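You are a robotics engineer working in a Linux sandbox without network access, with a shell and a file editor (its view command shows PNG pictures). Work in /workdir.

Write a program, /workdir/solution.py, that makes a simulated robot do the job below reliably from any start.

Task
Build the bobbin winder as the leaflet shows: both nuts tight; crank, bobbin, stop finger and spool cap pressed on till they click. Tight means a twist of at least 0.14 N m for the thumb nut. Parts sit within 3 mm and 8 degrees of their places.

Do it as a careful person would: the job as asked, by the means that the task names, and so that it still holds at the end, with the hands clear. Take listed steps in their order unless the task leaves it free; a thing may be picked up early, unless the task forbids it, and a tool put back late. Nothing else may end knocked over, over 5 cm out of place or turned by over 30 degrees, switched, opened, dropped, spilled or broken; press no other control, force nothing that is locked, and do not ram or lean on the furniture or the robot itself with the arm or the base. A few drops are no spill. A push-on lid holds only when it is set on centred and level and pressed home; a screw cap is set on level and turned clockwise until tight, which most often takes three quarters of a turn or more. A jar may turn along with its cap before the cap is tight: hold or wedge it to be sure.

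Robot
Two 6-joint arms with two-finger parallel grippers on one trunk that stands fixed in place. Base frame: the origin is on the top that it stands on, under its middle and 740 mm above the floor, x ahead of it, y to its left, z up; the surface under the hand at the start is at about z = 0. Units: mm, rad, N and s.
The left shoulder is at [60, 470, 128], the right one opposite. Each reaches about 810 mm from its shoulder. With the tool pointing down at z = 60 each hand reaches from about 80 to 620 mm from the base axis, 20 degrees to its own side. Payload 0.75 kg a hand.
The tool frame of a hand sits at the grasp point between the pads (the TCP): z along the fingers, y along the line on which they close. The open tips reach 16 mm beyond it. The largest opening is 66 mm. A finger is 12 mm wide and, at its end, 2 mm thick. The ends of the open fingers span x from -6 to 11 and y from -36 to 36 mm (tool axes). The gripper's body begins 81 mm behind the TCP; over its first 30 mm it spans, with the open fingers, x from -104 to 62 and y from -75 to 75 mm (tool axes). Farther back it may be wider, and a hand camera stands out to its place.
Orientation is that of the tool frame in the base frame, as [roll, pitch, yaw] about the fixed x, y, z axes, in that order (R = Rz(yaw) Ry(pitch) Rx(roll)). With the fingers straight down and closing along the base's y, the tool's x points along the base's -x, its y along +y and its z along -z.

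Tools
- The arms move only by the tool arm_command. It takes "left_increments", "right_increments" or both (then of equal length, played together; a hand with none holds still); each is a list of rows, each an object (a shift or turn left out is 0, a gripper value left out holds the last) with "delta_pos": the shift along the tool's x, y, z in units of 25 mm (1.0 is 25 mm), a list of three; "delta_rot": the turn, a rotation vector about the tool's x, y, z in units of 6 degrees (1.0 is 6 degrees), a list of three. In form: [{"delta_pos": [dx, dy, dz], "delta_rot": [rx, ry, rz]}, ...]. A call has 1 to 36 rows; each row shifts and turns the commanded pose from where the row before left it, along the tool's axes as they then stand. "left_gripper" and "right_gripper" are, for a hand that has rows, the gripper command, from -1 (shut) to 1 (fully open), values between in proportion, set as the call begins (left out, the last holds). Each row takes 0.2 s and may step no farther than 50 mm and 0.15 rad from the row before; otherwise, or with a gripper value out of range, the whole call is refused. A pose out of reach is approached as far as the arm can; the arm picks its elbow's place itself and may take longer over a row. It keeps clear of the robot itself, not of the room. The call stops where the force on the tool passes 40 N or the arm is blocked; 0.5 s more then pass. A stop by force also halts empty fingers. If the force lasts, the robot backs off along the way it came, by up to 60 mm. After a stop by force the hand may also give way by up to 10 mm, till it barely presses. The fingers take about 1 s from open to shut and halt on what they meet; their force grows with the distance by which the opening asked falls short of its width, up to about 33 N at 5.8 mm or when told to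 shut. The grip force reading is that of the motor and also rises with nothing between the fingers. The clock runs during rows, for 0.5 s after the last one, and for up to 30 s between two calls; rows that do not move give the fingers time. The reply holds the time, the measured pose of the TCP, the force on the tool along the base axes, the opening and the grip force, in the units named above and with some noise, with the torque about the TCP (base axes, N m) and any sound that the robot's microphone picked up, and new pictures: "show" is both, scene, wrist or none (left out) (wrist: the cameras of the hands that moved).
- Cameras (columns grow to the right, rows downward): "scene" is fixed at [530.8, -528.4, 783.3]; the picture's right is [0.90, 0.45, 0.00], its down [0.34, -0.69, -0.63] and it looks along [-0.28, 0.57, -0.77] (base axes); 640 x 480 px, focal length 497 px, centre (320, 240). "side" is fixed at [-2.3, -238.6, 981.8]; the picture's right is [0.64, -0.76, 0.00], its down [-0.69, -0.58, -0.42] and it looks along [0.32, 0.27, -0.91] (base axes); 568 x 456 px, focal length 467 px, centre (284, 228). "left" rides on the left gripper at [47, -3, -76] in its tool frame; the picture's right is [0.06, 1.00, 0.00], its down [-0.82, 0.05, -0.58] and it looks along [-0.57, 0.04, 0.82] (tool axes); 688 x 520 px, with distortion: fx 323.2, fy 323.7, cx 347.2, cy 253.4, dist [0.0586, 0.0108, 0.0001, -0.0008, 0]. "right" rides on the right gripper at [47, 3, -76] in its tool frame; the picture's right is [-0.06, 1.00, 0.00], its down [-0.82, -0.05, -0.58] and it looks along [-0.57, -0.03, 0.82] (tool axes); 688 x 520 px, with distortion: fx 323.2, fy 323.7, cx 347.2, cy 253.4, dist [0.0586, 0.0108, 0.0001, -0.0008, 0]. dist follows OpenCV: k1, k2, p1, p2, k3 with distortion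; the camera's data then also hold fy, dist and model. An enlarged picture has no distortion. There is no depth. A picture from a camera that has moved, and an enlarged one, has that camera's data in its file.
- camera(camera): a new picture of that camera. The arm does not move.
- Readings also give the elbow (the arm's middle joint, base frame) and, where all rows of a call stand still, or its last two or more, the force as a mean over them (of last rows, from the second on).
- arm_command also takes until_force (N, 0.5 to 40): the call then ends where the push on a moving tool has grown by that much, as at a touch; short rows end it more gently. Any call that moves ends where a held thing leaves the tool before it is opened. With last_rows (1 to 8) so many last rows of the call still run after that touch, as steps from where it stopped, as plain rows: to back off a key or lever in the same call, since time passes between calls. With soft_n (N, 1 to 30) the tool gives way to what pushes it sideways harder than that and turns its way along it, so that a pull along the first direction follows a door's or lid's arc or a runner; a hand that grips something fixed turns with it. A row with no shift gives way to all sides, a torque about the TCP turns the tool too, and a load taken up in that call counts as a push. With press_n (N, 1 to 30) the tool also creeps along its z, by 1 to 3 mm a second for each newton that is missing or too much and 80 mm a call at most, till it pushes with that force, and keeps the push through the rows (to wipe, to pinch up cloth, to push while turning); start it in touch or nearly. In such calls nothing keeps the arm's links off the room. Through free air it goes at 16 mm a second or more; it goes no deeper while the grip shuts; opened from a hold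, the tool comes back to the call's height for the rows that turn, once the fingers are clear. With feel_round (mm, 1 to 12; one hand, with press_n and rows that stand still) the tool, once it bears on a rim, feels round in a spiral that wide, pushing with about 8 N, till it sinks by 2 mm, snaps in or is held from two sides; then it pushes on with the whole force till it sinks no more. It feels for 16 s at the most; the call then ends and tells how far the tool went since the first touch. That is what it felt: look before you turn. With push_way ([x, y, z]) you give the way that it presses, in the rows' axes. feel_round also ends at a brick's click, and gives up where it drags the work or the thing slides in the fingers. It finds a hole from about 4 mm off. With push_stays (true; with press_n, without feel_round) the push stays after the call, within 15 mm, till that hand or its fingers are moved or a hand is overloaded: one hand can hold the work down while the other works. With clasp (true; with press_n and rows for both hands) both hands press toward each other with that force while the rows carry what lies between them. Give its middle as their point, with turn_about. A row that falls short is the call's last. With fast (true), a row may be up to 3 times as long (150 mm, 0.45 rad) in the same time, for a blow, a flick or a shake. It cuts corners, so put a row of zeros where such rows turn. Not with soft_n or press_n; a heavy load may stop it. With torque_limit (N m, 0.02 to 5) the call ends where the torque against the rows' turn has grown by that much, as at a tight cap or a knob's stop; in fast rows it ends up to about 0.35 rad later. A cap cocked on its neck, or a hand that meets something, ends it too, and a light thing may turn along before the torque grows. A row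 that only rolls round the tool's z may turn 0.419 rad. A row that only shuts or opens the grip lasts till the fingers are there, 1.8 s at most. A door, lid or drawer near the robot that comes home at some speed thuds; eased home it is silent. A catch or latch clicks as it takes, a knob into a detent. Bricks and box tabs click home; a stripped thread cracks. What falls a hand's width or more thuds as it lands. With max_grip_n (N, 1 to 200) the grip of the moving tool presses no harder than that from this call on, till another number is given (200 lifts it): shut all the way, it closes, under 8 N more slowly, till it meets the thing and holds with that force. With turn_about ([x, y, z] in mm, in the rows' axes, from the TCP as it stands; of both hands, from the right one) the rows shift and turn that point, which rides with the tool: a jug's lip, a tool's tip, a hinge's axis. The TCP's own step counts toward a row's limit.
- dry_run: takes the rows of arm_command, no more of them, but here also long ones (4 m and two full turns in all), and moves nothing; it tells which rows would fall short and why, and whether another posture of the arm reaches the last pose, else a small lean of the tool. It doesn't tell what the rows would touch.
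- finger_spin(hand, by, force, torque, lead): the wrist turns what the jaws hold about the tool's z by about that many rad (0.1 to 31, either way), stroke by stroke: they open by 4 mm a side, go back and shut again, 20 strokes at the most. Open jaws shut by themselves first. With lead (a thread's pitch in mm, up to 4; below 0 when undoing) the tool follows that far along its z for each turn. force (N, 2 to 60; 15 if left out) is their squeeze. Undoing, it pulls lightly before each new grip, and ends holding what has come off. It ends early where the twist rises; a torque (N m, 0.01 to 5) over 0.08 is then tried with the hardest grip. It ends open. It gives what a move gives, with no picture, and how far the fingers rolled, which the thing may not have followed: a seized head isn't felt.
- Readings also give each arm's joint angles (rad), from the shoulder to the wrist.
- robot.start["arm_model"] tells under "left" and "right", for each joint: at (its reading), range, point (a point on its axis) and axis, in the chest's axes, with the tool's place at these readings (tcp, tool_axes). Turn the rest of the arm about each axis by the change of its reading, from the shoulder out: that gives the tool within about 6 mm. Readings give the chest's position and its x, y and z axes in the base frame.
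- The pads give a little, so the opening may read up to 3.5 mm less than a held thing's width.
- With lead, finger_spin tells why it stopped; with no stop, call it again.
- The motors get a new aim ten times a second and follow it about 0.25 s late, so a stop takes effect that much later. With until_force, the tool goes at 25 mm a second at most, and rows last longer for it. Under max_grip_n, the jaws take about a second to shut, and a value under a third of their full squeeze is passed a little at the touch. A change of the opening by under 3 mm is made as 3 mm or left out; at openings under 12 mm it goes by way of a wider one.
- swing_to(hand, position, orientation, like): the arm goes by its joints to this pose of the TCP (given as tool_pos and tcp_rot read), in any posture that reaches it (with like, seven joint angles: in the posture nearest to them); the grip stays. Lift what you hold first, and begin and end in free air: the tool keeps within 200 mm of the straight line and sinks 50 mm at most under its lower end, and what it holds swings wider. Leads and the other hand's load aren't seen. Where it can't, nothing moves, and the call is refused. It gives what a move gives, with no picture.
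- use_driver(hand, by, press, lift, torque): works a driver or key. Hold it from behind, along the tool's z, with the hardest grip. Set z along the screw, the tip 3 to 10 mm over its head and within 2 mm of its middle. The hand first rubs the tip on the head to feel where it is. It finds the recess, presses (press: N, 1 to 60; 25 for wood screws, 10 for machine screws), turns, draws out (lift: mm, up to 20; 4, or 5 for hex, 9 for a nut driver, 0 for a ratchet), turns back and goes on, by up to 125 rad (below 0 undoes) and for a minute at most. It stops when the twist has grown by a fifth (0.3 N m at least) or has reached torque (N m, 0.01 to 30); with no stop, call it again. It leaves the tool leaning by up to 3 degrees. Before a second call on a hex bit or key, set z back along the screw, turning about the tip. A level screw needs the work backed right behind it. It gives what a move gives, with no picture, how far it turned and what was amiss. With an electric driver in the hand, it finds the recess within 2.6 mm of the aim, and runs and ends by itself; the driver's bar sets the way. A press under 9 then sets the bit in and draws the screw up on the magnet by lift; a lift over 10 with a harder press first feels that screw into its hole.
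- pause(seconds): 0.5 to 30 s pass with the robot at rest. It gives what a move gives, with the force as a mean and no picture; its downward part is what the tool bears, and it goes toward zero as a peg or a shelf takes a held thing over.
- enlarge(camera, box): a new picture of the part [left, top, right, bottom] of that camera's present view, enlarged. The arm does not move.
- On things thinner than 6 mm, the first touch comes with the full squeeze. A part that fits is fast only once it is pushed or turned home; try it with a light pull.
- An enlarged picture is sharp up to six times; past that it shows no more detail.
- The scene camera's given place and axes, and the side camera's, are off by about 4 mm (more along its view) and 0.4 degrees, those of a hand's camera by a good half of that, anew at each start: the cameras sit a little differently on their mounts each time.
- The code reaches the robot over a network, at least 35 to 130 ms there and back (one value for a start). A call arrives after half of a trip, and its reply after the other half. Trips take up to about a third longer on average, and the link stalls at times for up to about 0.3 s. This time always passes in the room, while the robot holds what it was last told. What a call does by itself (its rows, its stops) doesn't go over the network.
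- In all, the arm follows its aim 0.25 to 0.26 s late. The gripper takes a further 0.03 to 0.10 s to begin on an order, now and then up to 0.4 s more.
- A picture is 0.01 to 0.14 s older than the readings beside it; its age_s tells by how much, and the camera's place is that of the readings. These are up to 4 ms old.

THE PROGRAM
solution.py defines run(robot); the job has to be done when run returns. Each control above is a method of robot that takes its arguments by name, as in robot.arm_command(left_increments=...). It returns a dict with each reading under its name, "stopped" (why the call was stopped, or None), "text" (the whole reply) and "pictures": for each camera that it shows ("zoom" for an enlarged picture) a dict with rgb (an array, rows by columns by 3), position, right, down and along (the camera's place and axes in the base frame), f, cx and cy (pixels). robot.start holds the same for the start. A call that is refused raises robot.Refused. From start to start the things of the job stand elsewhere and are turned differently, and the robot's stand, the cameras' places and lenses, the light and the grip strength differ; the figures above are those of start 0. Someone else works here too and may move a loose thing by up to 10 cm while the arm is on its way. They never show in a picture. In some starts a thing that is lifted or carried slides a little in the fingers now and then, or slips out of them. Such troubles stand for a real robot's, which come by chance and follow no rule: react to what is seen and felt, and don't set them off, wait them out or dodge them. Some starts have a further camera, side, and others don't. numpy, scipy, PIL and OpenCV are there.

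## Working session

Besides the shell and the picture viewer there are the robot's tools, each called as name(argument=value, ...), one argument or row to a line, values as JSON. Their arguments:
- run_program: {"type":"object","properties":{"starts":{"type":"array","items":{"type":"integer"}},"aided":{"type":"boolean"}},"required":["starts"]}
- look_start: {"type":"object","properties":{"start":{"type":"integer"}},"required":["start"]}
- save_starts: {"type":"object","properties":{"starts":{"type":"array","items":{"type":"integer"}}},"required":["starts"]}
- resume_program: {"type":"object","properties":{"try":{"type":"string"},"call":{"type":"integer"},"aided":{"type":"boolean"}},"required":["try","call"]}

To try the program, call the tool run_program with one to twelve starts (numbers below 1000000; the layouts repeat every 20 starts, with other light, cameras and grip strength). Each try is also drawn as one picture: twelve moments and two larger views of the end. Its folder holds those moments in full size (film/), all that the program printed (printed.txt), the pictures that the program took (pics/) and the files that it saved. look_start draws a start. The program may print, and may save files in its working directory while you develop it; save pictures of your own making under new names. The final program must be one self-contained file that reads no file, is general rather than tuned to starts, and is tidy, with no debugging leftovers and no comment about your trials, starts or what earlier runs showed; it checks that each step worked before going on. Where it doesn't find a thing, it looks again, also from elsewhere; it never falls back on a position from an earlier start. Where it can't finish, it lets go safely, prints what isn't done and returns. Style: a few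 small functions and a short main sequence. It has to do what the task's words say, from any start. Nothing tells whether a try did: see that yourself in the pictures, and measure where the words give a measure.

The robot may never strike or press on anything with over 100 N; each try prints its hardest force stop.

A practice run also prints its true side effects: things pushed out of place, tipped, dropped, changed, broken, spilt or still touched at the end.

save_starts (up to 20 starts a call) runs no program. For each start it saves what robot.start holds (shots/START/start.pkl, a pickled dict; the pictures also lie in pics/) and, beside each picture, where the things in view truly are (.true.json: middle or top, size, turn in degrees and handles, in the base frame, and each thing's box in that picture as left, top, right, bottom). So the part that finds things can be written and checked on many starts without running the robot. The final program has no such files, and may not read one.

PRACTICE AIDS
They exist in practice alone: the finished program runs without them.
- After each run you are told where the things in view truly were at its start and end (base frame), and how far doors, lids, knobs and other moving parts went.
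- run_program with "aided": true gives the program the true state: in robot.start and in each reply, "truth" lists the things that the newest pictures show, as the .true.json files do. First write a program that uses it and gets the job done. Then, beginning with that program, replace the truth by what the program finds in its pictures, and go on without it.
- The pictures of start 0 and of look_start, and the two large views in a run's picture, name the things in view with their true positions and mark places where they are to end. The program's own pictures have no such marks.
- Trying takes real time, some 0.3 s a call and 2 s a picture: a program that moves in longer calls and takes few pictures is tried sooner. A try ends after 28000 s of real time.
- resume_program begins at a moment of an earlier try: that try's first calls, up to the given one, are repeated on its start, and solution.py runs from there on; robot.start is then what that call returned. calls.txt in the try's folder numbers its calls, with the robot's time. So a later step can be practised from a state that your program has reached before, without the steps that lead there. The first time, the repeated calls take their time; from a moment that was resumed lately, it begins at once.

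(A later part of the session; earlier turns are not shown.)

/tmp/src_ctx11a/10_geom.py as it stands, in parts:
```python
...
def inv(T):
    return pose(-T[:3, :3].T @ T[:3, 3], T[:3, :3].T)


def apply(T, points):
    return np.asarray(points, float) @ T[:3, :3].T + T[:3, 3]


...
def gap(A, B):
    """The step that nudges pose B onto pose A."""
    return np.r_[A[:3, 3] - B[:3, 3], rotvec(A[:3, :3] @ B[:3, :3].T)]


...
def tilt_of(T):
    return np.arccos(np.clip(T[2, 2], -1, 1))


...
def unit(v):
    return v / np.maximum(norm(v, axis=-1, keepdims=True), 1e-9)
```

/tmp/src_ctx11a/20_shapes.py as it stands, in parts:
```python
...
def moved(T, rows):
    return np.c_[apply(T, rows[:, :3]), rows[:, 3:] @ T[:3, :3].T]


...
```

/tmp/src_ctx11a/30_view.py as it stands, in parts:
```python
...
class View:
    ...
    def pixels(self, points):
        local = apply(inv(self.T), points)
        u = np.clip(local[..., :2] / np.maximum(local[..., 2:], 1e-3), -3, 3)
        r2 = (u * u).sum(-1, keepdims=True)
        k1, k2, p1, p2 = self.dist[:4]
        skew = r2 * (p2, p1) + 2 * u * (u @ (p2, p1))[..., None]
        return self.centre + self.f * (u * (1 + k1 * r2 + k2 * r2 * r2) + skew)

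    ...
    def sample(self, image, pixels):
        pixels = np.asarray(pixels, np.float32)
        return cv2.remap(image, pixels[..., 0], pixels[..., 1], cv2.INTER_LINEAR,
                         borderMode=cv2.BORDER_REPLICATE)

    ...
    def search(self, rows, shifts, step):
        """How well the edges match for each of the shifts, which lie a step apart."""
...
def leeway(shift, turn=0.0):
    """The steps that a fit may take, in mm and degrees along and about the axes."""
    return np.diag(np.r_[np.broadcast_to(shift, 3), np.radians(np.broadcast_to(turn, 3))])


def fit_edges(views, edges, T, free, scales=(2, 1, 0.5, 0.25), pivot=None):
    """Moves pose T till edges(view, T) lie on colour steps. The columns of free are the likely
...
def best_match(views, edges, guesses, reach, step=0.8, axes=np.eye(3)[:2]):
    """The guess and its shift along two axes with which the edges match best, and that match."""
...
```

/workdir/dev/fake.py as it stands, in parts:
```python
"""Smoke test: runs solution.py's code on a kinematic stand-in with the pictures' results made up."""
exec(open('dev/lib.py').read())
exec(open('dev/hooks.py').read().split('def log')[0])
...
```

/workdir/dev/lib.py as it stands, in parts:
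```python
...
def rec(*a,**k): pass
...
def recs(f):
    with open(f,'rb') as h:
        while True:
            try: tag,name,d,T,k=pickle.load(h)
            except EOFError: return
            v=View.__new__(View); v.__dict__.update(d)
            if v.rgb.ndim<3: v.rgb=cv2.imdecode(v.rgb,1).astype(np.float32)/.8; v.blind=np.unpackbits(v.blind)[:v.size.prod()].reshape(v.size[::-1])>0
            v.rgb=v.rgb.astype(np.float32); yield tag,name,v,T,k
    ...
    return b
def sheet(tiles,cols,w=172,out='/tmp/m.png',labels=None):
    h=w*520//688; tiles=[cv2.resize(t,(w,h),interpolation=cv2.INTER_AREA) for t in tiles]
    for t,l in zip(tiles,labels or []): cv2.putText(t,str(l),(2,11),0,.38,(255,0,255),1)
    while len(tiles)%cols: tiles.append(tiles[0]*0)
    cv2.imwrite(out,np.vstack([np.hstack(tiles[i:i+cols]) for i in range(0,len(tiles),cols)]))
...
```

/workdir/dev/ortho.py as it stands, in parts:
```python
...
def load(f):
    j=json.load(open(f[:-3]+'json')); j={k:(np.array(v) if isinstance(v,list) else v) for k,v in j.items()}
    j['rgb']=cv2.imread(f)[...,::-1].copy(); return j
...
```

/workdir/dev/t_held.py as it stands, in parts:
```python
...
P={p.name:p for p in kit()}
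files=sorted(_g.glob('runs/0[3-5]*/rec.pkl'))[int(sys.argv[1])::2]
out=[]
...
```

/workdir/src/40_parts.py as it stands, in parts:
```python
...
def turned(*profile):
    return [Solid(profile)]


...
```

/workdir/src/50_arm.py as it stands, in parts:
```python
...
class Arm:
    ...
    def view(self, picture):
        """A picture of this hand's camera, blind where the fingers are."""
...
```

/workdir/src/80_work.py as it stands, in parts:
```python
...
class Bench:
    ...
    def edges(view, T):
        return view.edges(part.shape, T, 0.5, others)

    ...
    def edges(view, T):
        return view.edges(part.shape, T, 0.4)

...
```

```bash
cd /workdir; cut -c1-170 runs/053_start106/log.txt | grep -v "dry " | head -120
```

```text
START 23:02:44
  found spool pin 0.65 [273.4   54.13   3.02] tilt 90
PLAN spool pin left 1002 [180.   140.     2.77] yaw 291 171 lean 90
  seen 1007 [-1.36 -0.22  0.95  0.16  0.06 -0.69] score 0.71 share 0.83
  grasp [-1.36  0.5   0.07  0.04  0.01 -0.39] width 4.8
  held 1018 [-0.04 -0.22  0.03 -0.05 -0.31  0.  ] tilt 90.5 share 0.77 0.77 pinch [ 1.72 -0.22 14.17]
  set down [ 0.34 -0.55  0.43 -0.06 -0.14  0.26] [-3.   4.8  7.4]
PLAN spool pin left 1027 seated yaw 171 330 lean 43
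  seen 1032 [ 1.96 -1.21  1.56  0.    0.01 -0.03] score 0.60 share 0.78
  grasp [ 0.65 -0.24  0.63 -0.38 -0.29 -0.14] width 4.8
  held 1042 [-0.41 -0.37  0.76  0.41  0.31 -0.  ] tilt 0.5 share 0.89 0.87 pinch [ 1.96 -0.09 19.15]
  base 1043 [-0.24 -0.58  0.13 -0.59  0.14  0.33] share 0.78
   engage True 1052 [-1.47  0.99 -3.78  0.4   0.26 -0.28] F [-3.4  6.8  0.7] w 4.8
   down lead 14.0 1053 [ -0.17  -0.58 -13.14  -0.     0.18  -0.2 ] F [ 3.7 -6.1  8.7] w 4.8
  base 1060 [-0.36 -0.21 -0.82 -0.31  0.04 -0.37] share 0.80
  inspect 1061 [ 0.04 -0.08  1.09  0.18  0.11 -0.  ] score 0.72 share 0.90
CHECKPOINT 11 1061 clock 1725.0 23:04:17 cpu 11
PLAN felt pad left 1061 seated yaw 303 270 lean -0
  seen 1066 [ 0.63 -0.42 -1.38 -0.11 -0.02  0.  ] score 0.90 share 0.86
  grasp [-0.02  0.41 -1.41 -0.16  0.39  0.08] width 33.6
  held 1077 [ 0.2   0.05  0.09  0.28 -0.    0.03] tilt 0.6 share 0.80 0.79 pinch [2.53 0.02 9.89]
  base 1078 [-0.15 -0.47 -0.19  0.17 -0.09 -0.18] share 0.77
  mate spool pin [ 0.06 -0.11 -0.  ] share 0.85
   engage True 1082 [-0.31  1.39 -4.92  0.65  0.06  0.17] F [-2.6  7.  -1.5] w 33.6
   down lead 68.0 1083 [ -0.48  -0.04 -68.06   0.35   0.36  -0.1 ] F [ 1.8 -0.1  3.7] w 33.6
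  base 1090 [ 0.35 -0.41 -1.49 -0.42 -0.04  0.02] share 0.72
  inspect 1091 [-0.19  0.14  0.94 -0.06 -0.06 -0.  ] score 0.90 share 0.85
CHECKPOINT 12 1091 clock 1768.8 23:05:21 cpu 18
PLAN thread spool left 1091 seated yaw 270 285 lean -0
  seen 1097 [-1.41 -2.93 -1.08 -0.77  0.12  0.  ] score 0.78 share 0.77
  grasp [ 0.08  0.    0.24 -0.02 -0.03 -0.36] width 28.2
  held 1109 [ 0.45 -0.17 -0.2   0.16  0.27  0.  ] tilt 1.1 share 0.78 0.78 pinch [ 2.96 -0.05 11.24]
  base 1110 [-0.19  0.9  -0.2  -0.22 -0.04 -0.15] share 0.78
  mate spool pin [-0.03 -0.04  0.01] share 0.89
   engage True 1127 [-1.26  1.35 -5.74  0.88  0.26  0.26] F [-0.2  3.5  0.5] w 28.2
   down lead 64.0 1128 [  0.87   0.44 -64.32   0.35   0.05  -0.19] F [ 0.4 -1.6 13.2] w 28.2
  base 1135 [-0.16 -0.36 -1.36 -0.38  0.02  0.25] share 0.75
  inspect 1136 [ 0.35 -0.64  0.79  0.39 -0.09  0.  ] score 0.93 share 0.79
CHECKPOINT 13 1136 clock 1836.1 23:06:49 cpu 25
PLAN spool cap left 1136 seated yaw 315 285 lean -0
  seen 1141 [-0.94  0.22  1.1  -0.1   0.09  0.  ] score 0.86 share 0.81
  grasp [-0.44 -0.99 -0.66 -0.01 -0.05  0.04] width 17.6
  held 1151 [-0.06 -0.07 -0.42  0.17  0.07 -0.01] tilt 0.2 share 0.87 0.87 pinch [ 3.02 -0.03 10.12]
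  base 1152 [ 0.42 -0.71  0.12  0.44  0.12 -0.26] share 0.71
  mate spool pin [ 0.29 -0.42  0.01] share 0.88
   engage True 1157 [-0.64  0.98 -4.66  0.67  0.13  0.15] F [-1.8  6.5 -0.2] w 17.6
   down lead 11.0 1158 [ -0.22  -0.6  -11.39   0.16   0.06  -0.22] F [ 0.6 -2.5  2.7] w 17.6
  base 1165 [-0.69  0.11 -0.19  0.19 -0.19  0.32] share 0.75
  inspect 1166 [ 0.43 -0.76 -0.68 -0.07  0.15  0.  ] score 0.86 share 0.84
   stance 0.1 best 0.0 left
      press z 98.2 [ 1.9 -6.2 17.2] [ 1.1  -9.92 -1.91 -2.58 -3.32  2.69] 9.3
      press z 98.2 [ 0.5 -1.3 17.7] [  0.7  -19.03  -7.16  -0.98  -3.28   2.28] 9.3
      press z 98.2 [ 1.9 -9.6 24.4] [  1.43 -28.72 -11.07  -1.44  -4.74   3.55] 9.3
      press z 98.2 [ 1.9 -6.3 27.7] [  1.38 -34.13 -14.61  -0.46  -4.63   3.49] 9.3
      press z 98.2 [ 0.  -5.  27.9] [  2.01 -38.22 -16.84  -0.79  -4.69   4.42] 9.3
      press z 98.2 [ 0.9 -7.2 32.6] [  1.96 -42.1  -19.17  -0.1   -4.65   4.36] 9.3
      press z 98.2 [ 0.5 -5.1 31.6] [  1.59 -45.08 -19.97   1.39  -4.82   3.67] 9.3
      press z 98.2 [  2.9 -11.6  35.1] [  2.22 -47.82 -21.15   0.79  -4.96   4.6 ] 9.3
      press z 98.3 [-0.3 -1.9 31.1] [  1.8  -50.57 -22.64   2.23  -3.66   3.92] 9.3
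      press z 98.2 [ 0.4 -5.3 37. ] [  1.74 -53.1  -23.79   2.68  -3.98   3.85] 9.3
  base 1188 [ 0.03  1.64 -0.35 -0.73 -0.22 -0.11] share 0.77
  inspect 1189 [ 0.38 -0.72 -0.57  0.78  0.18 -0.  ] score 0.87 share 0.84
      press z 98.2 [-0.2  1.7 11.2] [-0.34 -9.82 -1.46 -0.85 -1.4   1.72] 8.6
      press z 98.2 [-0.5  2.3 17.2] [ -0.68 -21.21  -9.36  -0.03  -1.55  -0.65] 8.6
      press z 98.1 [ 1.7 -7.5 26.1] [ -0.46 -28.42 -16.78   0.47   0.29  -0.39] 8.6
      press z 98.1 [ 1.8 -5.2 29.2] [ -0.35 -33.46 -19.19   0.79  -0.03  -0.3 ] 8.6
      press z 98.0 [ 0.3 -4.8 29.8] [  0.31 -37.84 -19.51   0.06  -2.74   0.6 ] 8.6
      press z 98.1 [ 1.8 -8.2 33.8] [  1.46 -39.75 -22.9   -1.95  -0.42   2.45] 8.6
      press z 98.0 [ 2.6 -8.9 35.4] [  0.42 -43.57 -22.46   0.42  -3.06   0.69] 8.6
      press z 98.0 [ 1.  -8.8 36.9] [  1.3  -46.14 -23.57  -1.51  -3.61   2.19] 8.6
  base 1208 [-0.14 -0.48  0.06 -0.16 -0.42  0.05] share 0.76
  inspect 1209 [ 0.66  0.16 -1.21  0.16  0.35  0.  ] score 0.87 share 0.84
      press z 98.2 [-0.7  1.9 11.8] [-0.03 -8.64 -3.2  -0.29 -0.31 -0.34] 9.3
      press z 98.1 [-0.8  1.1 17.9] [ -0.06 -19.48 -10.94   0.19  -0.66  -0.41] 9.3
      press z 98.1 [ 1.7 -5.8 27.9] [  0.93 -28.43 -15.73  -1.46  -3.15   1.13] 9.3
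      press z 98.1 [ 2.9 -6.  29.2] [  1.29 -31.52 -19.25  -1.38  -0.88   1.54] 9.3
      press z 98.0 [ 0.5 -3.7 29.6] [  1.89 -36.07 -18.93  -2.2   -3.99   0.37] 9.3
      press z 98.1 [ 0.  -0.6 27.7] [  1.83 -39.29 -20.9   -2.07  -3.81   0.31] 9.3
      press z 98.0 [ 1.1 -6.  34.5] [  2.01 -43.25 -22.97  -1.92  -4.3    2.47] 9.3
      press z 97.9 [ 2.3 -8.3 38.6] [  2.24 -45.53 -24.48  -1.8   -4.59   0.68] 9.3
  base 1228 [-0.02  0.07  0.27 -0.16 -0.45  0.01] share 0.77
  inspect 1229 [ 0.58  0.56 -1.07  0.2   0.35 -0.  ] score 0.86 share 0.83
      press z 98.3 [-1.3  4.4  8.9] [-0.69 -7.17 -5.77 -0.16  2.93  0.44] 9.0
      press z 98.3 [ 1.4 -5.3 22.6] [ -0.14 -19.83 -13.74  -1.22   2.1    1.58] 9.0
      press z 98.2 [ 0.  -1.1 21.9] [  0.48 -26.64 -16.68  -1.71   0.27   0.46] 8.6
      press z 98.1 [ 2.7 -6.7 30.1] [  0.66 -33.22 -21.01  -1.17   0.05   0.62] 8.6
      press z 97.8 [-0.1 -0.8 25.5] [  0.67 -38.82 -17.56  -0.93  -2.45   0.57] 8.6
      press z 97.8 [ 3.4 -9.9 35.7] [  0.13 -43.2  -21.54  -0.5   -3.4    2.  ] 8.6
      press z 97.8 [ 2.4 -8.2 35.8] [  1.16 -46.23 -22.32  -2.39  -3.79   1.66] 8.6
      press z 97.8 [ 2.3 -6.4 36.3] [  0.09 -49.09 -23.31  -0.08  -3.99  -0.07] 8.6
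  base 1249 [-0.28 -0.1   0.2  -0.13 -0.51  0.02] share 0.75
  inspect 1250 [ 0.46  1.17 -1.26  0.13  0.42 -0.  ] score 0.80 share 0.84
      press z 98.2 [-0.7  1.8 10. ] [-0.63 -7.96 -5.72 -2.37  1.78  1.51] 9.6
      press z 98.1 [ 1.3 -1.1 21.1] [ -0.79 -19.46 -14.15  -1.8    2.05  -0.68] 9.6
      press z 98.1 [ 2.9 -7.2 28.4] [  0.23 -27.97 -16.34  -3.5   -1.21   0.9 ] 9.6
      press z 98.1 [ 1.8 -4.1 27.2] [ -0.64 -33.56 -15.6   -3.27  -3.39  -0.02] 9.6
      press z 98.1 [ 0.2  1.1 24.1] [ -0.29 -37.56 -18.43  -3.12  -2.58   0.34] 9.6
      press z 98.0 [  2.7 -11.2  36.4] [ -0.59 -43.49 -21.09  -2.8   -4.45  -0.01] 9.6
  base 1268 [ 0.15  0.65  0.04 -0.22 -0.55  0.04] share 0.72
  inspect 1269 [ 0.27  1.   -1.09  0.2   0.46 -0.  ] score 0.86 share 0.84
      press z 98.3 [-0.6  0.3 12.9] [-0.38 -8.2  -5.65 -0.28  0.61  0.32] 9.0
      press z 98.2 [ 0.4 -2.7 22.2] [ -0.54 -18.51 -13.13   1.25   1.08  -0.83] 9.0
      press z 98.1 [ 2.3 -5.7 24.9] [ -1.33 -26.79 -14.36   0.1   -0.45  -1.01] 9.0
      press z 98.1 [ 0.4 -2.1 26.6] [ -1.3  -32.66 -16.76   0.86  -0.99  -1.  ] 9.0
      press z 98.1 [ 1.2 -7.4 31.3] [ -0.19 -37.23 -19.42  -0.61  -1.34  -0.23] 9.0
      press z 98.0 [ 2.9 -9.9 33.2] [  0.9  -40.51 -19.47  -2.32  -3.28   1.47] 9.0
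      press z 98.2 [ 1.9 -7.2 34.4] [  0.17 -42.05 -23.11   0.14  -2.17   0.09] 9.0
      press z 98.2 [ 0.9 -2.5 32.3] [  1.06 -44.71 -24.43  -1.62  -2.46   1.64] 9.0
      press z 98.2 [  3.1 -10.8  37.8] [  1.11 -48.97 -23.38  -1.16  -5.43   1.6 ] 9.0
  base 1292 [-0.15 -0.24  0.48  0.09 -0.56  0.01] share 0.74
  inspect 1293 [ 0.31  1.52 -1.46 -0.41  0.39  0.  ] score 0.69 share 0.84
      press z 98.1 [0.7 0.6 7.7] [ 0.46 -5.29 -2.48 -2.89  1.57  1.22] 9.9
      press z 98.0 [ 1.6 -3.9 21.4] [  0.2  -17.76 -11.82  -1.71   0.68   0.93] 9.9
      press z 98.0 [-0.3 -0.9 22.7] [  0.01 -26.62 -13.21  -0.92  -3.78   0.59] 9.9
      press z 98.0 [ 1.9 -5.4 29.1] [  0.13 -32.48 -17.79  -0.39  -2.99  -1.29] 9.9
      press z 97.9 [ 1.8 -6.  31.7] [  2.55 -35.42 -20.    -4.36  -3.64   2.48] 9.9
      press z 97.8 [ 1.  -5.5 30.5] [  2.22 -38.12 -20.86  -2.03  -4.18   1.47] 9.9
      press z 97.8 [ 3.  -8.5 36.4] [  1.96 -41.68 -21.04  -1.67  -6.84   1.11] 9.9
  base 1312 [-0.21 -0.32  0.68  0.14 -0.59  0.04] share 0.72
  inspect 1313 [ 0.19  3.31 -1.4  -1.8   0.22 -0.  ] score 0.36 share 0.84
```

```bash
cd /workdir; cat > /tmp/z.py <<'E'
exec(open('dev/lib.py').read())
cols=[]
for f in sorted(_g.glob('runs/0[3-5]*/rec.pkl')):
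  if not re.search(r'spool pin.*tilt (8|9)\d',open(f[:-7]+'log.txt').read()): continue
  for tag,name,v,T,k in recs(f):
    if name=='spool pin' and tag in('seen','held') and (tilt_of(T)>1 or tag=='held'):
        tiles=[]
        for z in(0,82):
            # picture square to the line of sight, pin axis upward, 30 px/mm
            c=apply(T,(0,0,z)); s=unit(c-v.eye); up=T[:3,2]*(1 if z else -1); ang=np.degrees(np.arcsin(up@s)); up=unit(up-s*(up@s)); rt=np.cross(s,up)
            u,w=np.meshgrid(np.arange(-130,130)/26,-np.arange(-110,130)/26)
            P=c+u[...,None]*rt+w[...,None]*up
            im=v.sample(v.rgb,v.pixels(P)); im=np.clip((im-im.mean())*1.8+140,0,255).astype(np.uint8)[...,::-1].copy()
            cv2.putText(im,'%s %s z%d %.0f'%(f[5:-8].replace('_start',':'),tag,z,ang),(2,12),0,.45,(255,0,255),1); tiles.append(im)
        cols.append(np.vstack(tiles))
print(len(cols)); cols=cols[:7]+cols[-7:]
cv2.imwrite('/tmp/m.png',np.vstack([np.hstack(cols[:7]),np.hstack(cols[7:14])]))
E
sed -i '1a import re' /tmp/z.py; python3 -W ignore /tmp/z.py
```

```text
34
```

View /tmp/m.png

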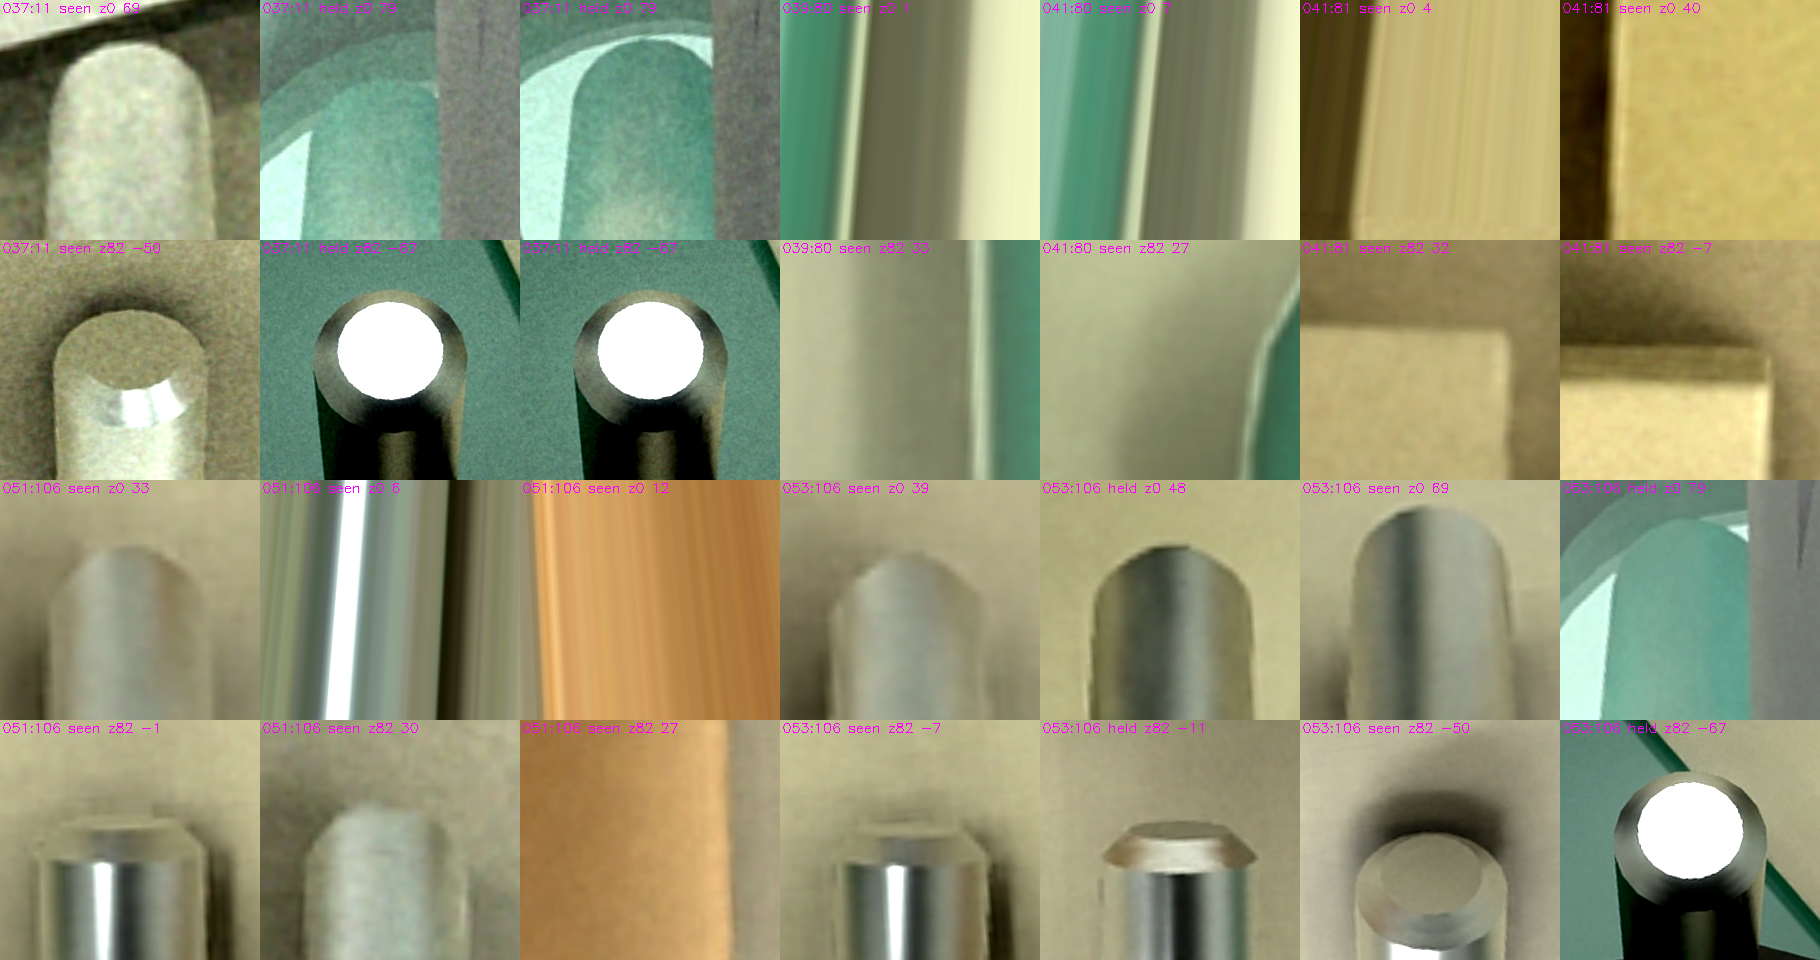

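```bash
cd /workdir; head -3 runs/053_start106/calls.txt | cut -c1-150; sed -n '1060,1063p' runs/053_start106/calls.txt | cut -c1-150; wc -l runs/053_start106/calls.txt; awk '/PLAN spool pin/{f=1} f' runs/037_start11/log.txt | grep -v "dry\|base " | cut -c1-150 | head -60; python3 - <<'E'
import json
for t in json.load(open('/workdir/shots/0/pics/000_scene.true.json')) if __import__('os').path.exists('/workdir/shots/0/pics/000_scene.true.json') else []:
    print(t) if 'pin' in str(t.get('name') if isinstance(t,dict) else t) else 0
E
ls shots/0 shots/0/pics
```

```text
1 0.9 s swing_to
2 3.9 s arm_command
3 4.7 s swing_to
1060 1725.2 s enlarge
1061 1726.6 s enlarge
1062 1728.8 s swing_to
1063 1730.1 s arm_command
1458 runs/053_start106/calls.txt
PLAN spool pin left 752 seated yaw 313 300 lean -0
  seen 757 [10.82 -2.19  2.41 -1.35  0.92 -0.  ] score 0.41 share 0.59
  grasp [-0.77  1.25 -0.15  0.4  -0.06 -0.26] width 4.5
DROPPED spool pin 767 [379.7   60.83  80.86]
TROUBLE 767 dropped (array([379.7 ,  60.83,  80.86]), 18.5)
  found spool pin 0.68 [458.18  21.74   3.57] tilt 90
PLAN spool pin left 802 seated yaw 333 345 lean 43
  seen 809 [-0.08  1.91  0.12  0.03  0.07  0.04] score 0.83 share 0.88
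  grasp [-0.18 -1.25  0.8  -0.4   0.03 -0.43] width 4.3
  held 824 [-0.95 -0.25 -0.81  0.13 -1.37 -0.  ] tilt 1.3 share 0.87 0.88 pinch [ 3.6  -0.15 16.82]
   engage False 831 [-0.7   0.35  0.42  0.45 -0.85  0.12] F [-2.   4.   6.4] w 4.7
  held 836 [ 0.92  0.4   0.75 -0.39  0.77 -0.  ] tilt 0.7 share 0.89 0.88 pinch [ 3.99 -0.02 17.06]
   engage True 847 [-1.94  1.54 -5.44  0.76  1.01  0.17] F [-3.1  4.6  0.7] w 4.7
   down lead 14.0 848 [  0.     0.72 -13.01   0.31   0.23  -0.15] F [ 4.7 -3.5 12.3] w 4.7
  inspect 856 [ 0.47 -0.14  0.33  0.07 -0.02  0.  ] score 0.69 share 0.90
CHECKPOINT 11 856 clock 1241.0 11:10:01 cpu 183
PLAN felt pad left 856 seated yaw 313 255 lean -0
  seen 861 [-0.51  3.61  0.74 -0.22 -0.13  0.  ] score 0.86 share 0.86
  grasp [ 0.51  0.19  1.13 -0.52 -0.15  0.5 ] width 32.9
DROPPED felt pad 870 [420.79 398.73  37.11]
TROUBLE 870 dropped (array([420.79, 398.73,  37.11]), 46.9)
  found felt pad 0.73 [418.71 397.25  -0.5 ] tilt 0
PLAN felt pad left 878 seated yaw 30 285 lean -0
  seen 883 [ 1.01  0.78  3.07  0.47 -0.17  0.  ] score 0.83 share 0.62
  grasp [ 0.67 -0.44 -0.44 -0.02 -0.31  0.25] width 33.5
  held 893 [ 0.98 -0.04 -0.93 -0.49 -4.94 -0.  ] tilt 4.6 share 0.73 0.73 pinch [ 4.27 -0.06 13.14]
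  mate spool pin [ 0.   -0.05 -0.01] share 0.84
   engage True 900 [-1.73  1.15 -5.52  0.92  0.65 -0.36] F [-3.9  6.2 -0.5] w 33.5
   down lead 68.0 901 [  0.83  -0.5  -67.44   0.1    0.01   0.3 ] F [-1.  -2.8  9.9] w 33.8
  inspect 909 [ 0.34 -0.18 -0.29 -0.47 -0.31 -0.  ] score 0.91 share 0.86
CHECKPOINT 12 909 clock 1312.8 11:11:17 cpu 190
PLAN thread spool left 909 seated yaw 315 300 lean -0
  seen 915 [-1.1  -2.31 -1.53 -0.9   0.01  0.  ] score 0.83 share 0.79
  grasp [ 0.27 -0.32  0.59 -0.24 -0.17  0.1 ] width 28.5
DROPPED thread spool 924 [435.65 394.26  74.69]
TROUBLE 924 dropped (array([435.65, 394.26,  74.69]), 42.5)
  found thread spool 0.44 [425.79 316.86  11.75] tilt 90
PLAN thread spool left 932 [300. 260.   0.] yaw 94 180 lean 43
  seen 937 [ 0.46  0.25 -2.37  1.93  0.17 -0.09] score 0.66 share 0.69
  grasp [ 0.47 -0.4   0.53  0.02 -0.34 -0.29] width 28.2
  held 948 [ 0.5   0.82 -0.34 -1.39  0.86 -0.01] tilt 1.3 share 0.75 0.75 pinch [ 2.07  0.1  13.35]
  set down [-1.46  0.52  0.61 -0.03 -0.02 -0.21] [-4.   3.5  8.7]
PLAN thread spool left 957 seated yaw 315 330 lean -0
  seen 962 [ 2.56 -0.81 -1.29 -0.5  -0.7   0.  ] score 0.88 share 0.80
  grasp [-0.36  0.13 -0.66 -0.34  0.23  0.04] width 28.9
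  held 973 [-0.04 -0.18 -0.06  0.3   0.55 -0.  ] tilt 0.7 share 0.79 0.79 pinch [ 1.91 -0.   10.48]
  mate spool pin [-0.07  0.04  0.  ] share 0.88
   engage True 983 [-1.35  1.22 -3.58  0.62  0.22 -0.31] F [-1.3  2.4  1. ] w 28.9
   down lead 64.0 984 [ -0.94  -0.15 -64.66  -0.05   0.38   0.42] F [ 0.7 -2.8 10.2] w 28.9
  inspect 992 [-0.62 -0.18 -0.75  0.07  0.86  0.  ] score 0.93 share 0.82
CHECKPOINT 13 992 clock 1434.3 11:13:08 cpu 202
END 1444.9
shots/0:
pics
start.pkl

shots/0/pics:
000_left.json
000_left.png
000_left.true.json
000_right.json
000_right.png
000_right.true.json
000_scene.json
000_scene.png
000_scene.true.json
000_side.json
000_side.png
000_side.true.json
```

```bash
cd /workdir; cp solution.py /tmp/sol_keep.py; cat > solution.py <<'E'
def run(robot):
    for cam in ("left","scene"):
        r=robot.camera(camera=cam)
        for t in r["truth"]:
            if "pin" in t["name"] or "cap" in t["name"]: print(cam,t)
E
grep -h -A22 '"spool pin"' shots/0/pics/000_scene.true.json | tr -d ' \n' | cut -c1-600; ls pics | head -20
```

```text
{"time_s":0.0,"things":[{"name":"drivewheel","centre":[409.0,-213.0,24.0],"size":[54.0,54.0,48.0],"yaw":-56.0,"tilt":0,"foot_top_z":[0.0,48.0],"box":[322,363,355,396]},{"name":"idlerhub","centre":[338.0,364.0,7.0],"size":[29.0,29.0,14.0],"yaw":83.0,"tilt":0,"foot_top_z":[0.0,14.0],"box":[409,154,422,165]},{"name":"rubbertyre","centre":[362.0,229.0,5.0],"size":[32.0,32.0,9.0],"yaw":-157.0,"tilt":0,"foot_top_z":[0.0,9.0],"box":[397,193,413,206]},{"name":"spindle","centre":[430.0,352.0,23.0],"size":[18.0,18.0,45.0],"yaw":24.0,"tilt":0,"foot_top_z":[0.0,45.0],"box":[447,161,456,178]},{"name":"brid
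```

resume_program(
  try="053_start106",
  call=1061,
  aided=true,
)

```text
start 106: the program ran to its end; ended at 1727 s after 2 calls; force stops 0; side effects: none; picture: runs/054_start106/film.png
truly, at the start (base frame, mm): drive wheel middle [200.0, -366.0, 24.0], turned 61.0 degrees; idler hub middle [251.0, 251.0, 7.0], turned -20.0 degrees; rubber tyre middle [206.0, 186.0, 5.0], turned 107.0 degrees; spindle middle [397.0, 26.0, 23.0], turned -168.0 degrees; bridge plate middle [291.0, -60.0, 16.0], turned -76.0 degrees; spool pin middle [304.0, 76.0, 49.0], turned -86.0 degrees; felt pad middle [296.0, 180.0, 20.0], turned -86.0 degrees; thread spool middle [85.0, 149.0, 26.0], turned -137.0 degrees; thread guide middle [300.0, 128.0, 32.0], turned -86.0 degrees; thumb nut middle [385.0, -180.0, 7.0], turned -36.0 degrees; thumb nut middle [259.0, -215.0, 7.0], turned 132.0 degrees; crank middle [348.0, -355.0, 8.0], turned -112.0 degrees; bobbin middle [304.0, 237.0, 6.0], turned 50.0 degrees; stop finger middle [254.0, -297.0, 6.0], turned -87.0 degrees; spool cap middle [373.0, 104.0, 6.0], turned -149.0 degrees; pin rest middle [300.0, 128.0, 13.0], turned -86.0 degrees
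truly, at the end (base frame, mm): drive wheel middle [153.0, -77.0, 42.0], turned 106.0 degrees; rubber tyre middle [151.0, -34.0, 26.0], turned 83.0 degrees; spindle middle [151.0, -8.0, 41.0], turned -149.0 degrees; bridge plate middle [151.0, -51.0, 38.0], turned -89.0 degrees; spool pin middle [182.0, 63.0, 57.0], turned 28.0 degrees; felt pad middle [296.0, 180.0, 20.0], turned -86.0 degrees; thread spool middle [85.0, 149.0, 26.0], turned -137.0 degrees; thread guide middle [196.0, 31.0, 40.0], turned -89.0 degrees; thumb nut middle [150.0, 20.0, 48.0], turned -32.0 degrees; thumb nut middle [153.0, -122.0, 48.0], turned 132.0 degrees; crank middle [152.0, -93.0, 73.0], turned -90.0 degrees; bobbin middle [151.0, -8.0, 56.0], turned 22.0 degrees; stop finger middle [179.0, -8.0, 56.0], turned -86.0 degrees; spool cap middle [373.0, 104.0, 6.0], turned -149.0 degrees; winder base middle [166.0, -32.0, 29.0], turned -89.0 degrees; pin rest middle [300.0, 128.0, 13.0], turned -86.0 degrees
left {'name': 'spindle', 'centre': [151.0, -8.0, 41.0], 'size': [18.0, 18.0, 45.0], 'yaw': -149.0, 'tilt': 0, 'foot_top_z': [18.0, 63.0]}
left {'name': 'spool pin', 'centre': [182.0, 63.0, 57.0], 'size': [6.0, 6.0, 82.0], 'yaw': 28.0, 'tilt': 180, 'foot_top_z': [16.0, 98.0]}
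left {'name': 'spool cap', 'centre': [373.0, 104.0, 6.0], 'size': [32.0, 32.0, 12.0], 'yaw': -149.0, 'tilt': 0, 'foot_top_z': [0.0, 12.0]}
left {'name': 'pin rest', 'centre': [300.0, 128.0, 13.0], 'size': [150.0, 44.0, 26.0], 'yaw': -86.0, 'tilt': 0, 'foot_top_z': [0.0, 26.0]}
scene {'name': 'spindle', 'centre': [151.0, -8.0, 41.0], 'size': [18.0, 18.0, 45.0], 'yaw': -149.0, 'tilt': 0, 'foot_top_z': [18.0, 63.0]}
scene {'name': 'spool pin', 'centre': [182.0, 63.0, 57.0], 'size': [6.0, 6.0, 82.0], 'yaw': 28.0, 'tilt': 180, 'foot_top_z': [16.0, 98.0]}
scene {'name': 'spool cap', 'centre': [373.0, 104.0, 6.0], 'size': [32.0, 32.0, 12.0], 'yaw': -149.0, 'tilt': 0, 'foot_top_z': [0.0, 12.0]}
scene {'name': 'pin rest', 'centre': [300.0, 128.0, 13.0], 'size': [150.0, 44.0, 26.0], 'yaw': -86.0, 'tilt': 0, 'foot_top_z': [0.0, 26.0]}
```

```bash
cd /workdir; cat > /tmp/z.py <<'E'
exec(open('dev/lib.py').read())
tiles=[]
for f in ['runs/051_start98','runs/051_start99','runs/052_start107','runs/053_start106']:
  row=[]
  for tag,name,v,T,k in recs(f+'/rec.pkl'):
    if name=='spool pin' and tag in('held','insp','seen'):
            c=apply(T,(0,0,81)); s=unit(c-v.eye); up=T[:3,2]; ang=np.degrees(np.arcsin(up@s)); up=unit(up-s*(up@s)); rt=np.cross(s,up)
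            u,w=np.meshgrid(np.arange(-170,170)/40,-np.arange(-170,170)/40)
            P=c+u[...,None]*rt+w[...,None]*up
            im=v.sample(v.rgb,v.pixels(P)); im=np.clip((im/200)**.7*255,0,255).astype(np.uint8)[...,::-1].copy()
            cv2.putText(im,'%s %s %.0f'%(f[5:].replace('_start',':'),tag,ang),(2,12),0,.45,(255,0,255),1); row.append(im)
  tiles.append(np.vstack(row[-3:]))
cv2.imwrite('/tmp/m.png',np.hstack(tiles))
E
python3 -W ignore /tmp/z.py; ls /workdir/pics /workdir/start0/pics
```

```text
/workdir/pics:

/workdir/start0/pics:
000_left.json
000_left.png
000_right.json
000_right.png
000_scene.json
000_scene.png
000_side.json
000_side.png
```

View /tmp/m.png

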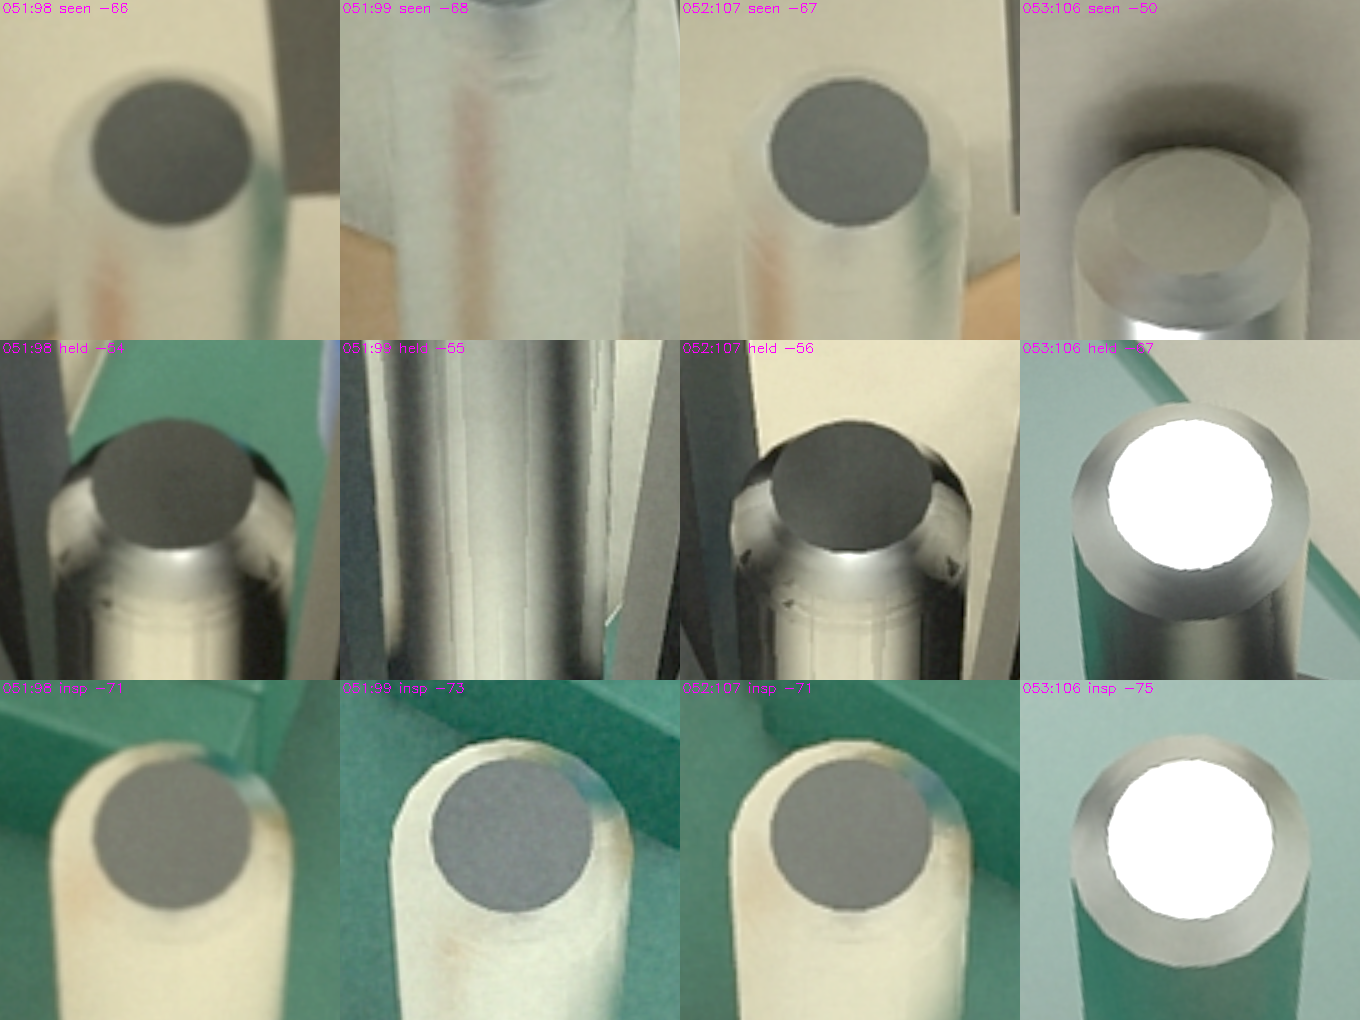

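```bash
cd /workdir; export OMP_NUM_THREADS=1; cat > /tmp/z.py <<'E'
exec(open('dev/lib.py').read())
def sharp(view,T):
    rows=view.edges(turned((3,80),(3,81)),T,0.2)
    out=rows[:,:3]-apply(T,(0,0,81))
    rows=rows[out[:,:2]@unit((view.eye-T[:3,3])[:2])>1.5]
    return best_match([view],lambda v,at:moved(at@inv(T),rows),[T],0.15,0.15)[1]*(len(rows)+8)/max(len(rows),1), len(rows)
res=[];sh={L:[] for L in(1,1.5,2,2.5)}
for f in sorted(_g.glob('runs/0[3-5]*/rec.pkl')):
  if 'PLAN spool pin' not in open(f[:-7]+'log.txt').read(): continue
  for tag,name,v,T,k in recs(f):
    if name=='spool pin' and tag=='insp':
        res.append((round(sharp(v,T)[0],2),f[5:-8]))
        if len(res)%5==0:
          for L in sh:
            S=turned((2,0),(3,1),(3,82-L),(2,82)); e=lambda v,at:(lambda r:r[r[:,2]>T[2,3]+72])(v.edges(S,at,.2))
            fit=fit_edges([v],e,T,leeway((1,1,1)),(.5,.25,.12)); sh[L].append((fit.share,*gap(fit.T,T)[:3]))
print(len(res),sorted(res)[-12:])
for L in sh: print(L,np.mean(sh[L],0))
E
python3 -W ignore /tmp/z.py
```

```text
78 [(np.float64(0.13), '039_start81'), (np.float64(0.13), '051_start109'), (np.float64(0.14), '038_start56'), (np.float64(0.14), '051_start104'), (np.float64(0.15), '047_start89'), (np.float64(0.18), '038_start58'), (np.float64(0.23), '039_start84'), (np.float64(0.25), '051_start106'), (np.float64(0.28), '039_start80'), (np.float64(0.32), '041_start86'), (np.float64(0.75), '037_start11'), (np.float64(0.77), '053_start106')]
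1 [ 0.75 -0.07 -0.    0.09]
1.5 [ 0.82 -0.08  0.01  0.43]
2 [ 0.81 -0.12  0.08  0.85]
2.5 [ 0.79 -0.12  0.09  0.87]
```

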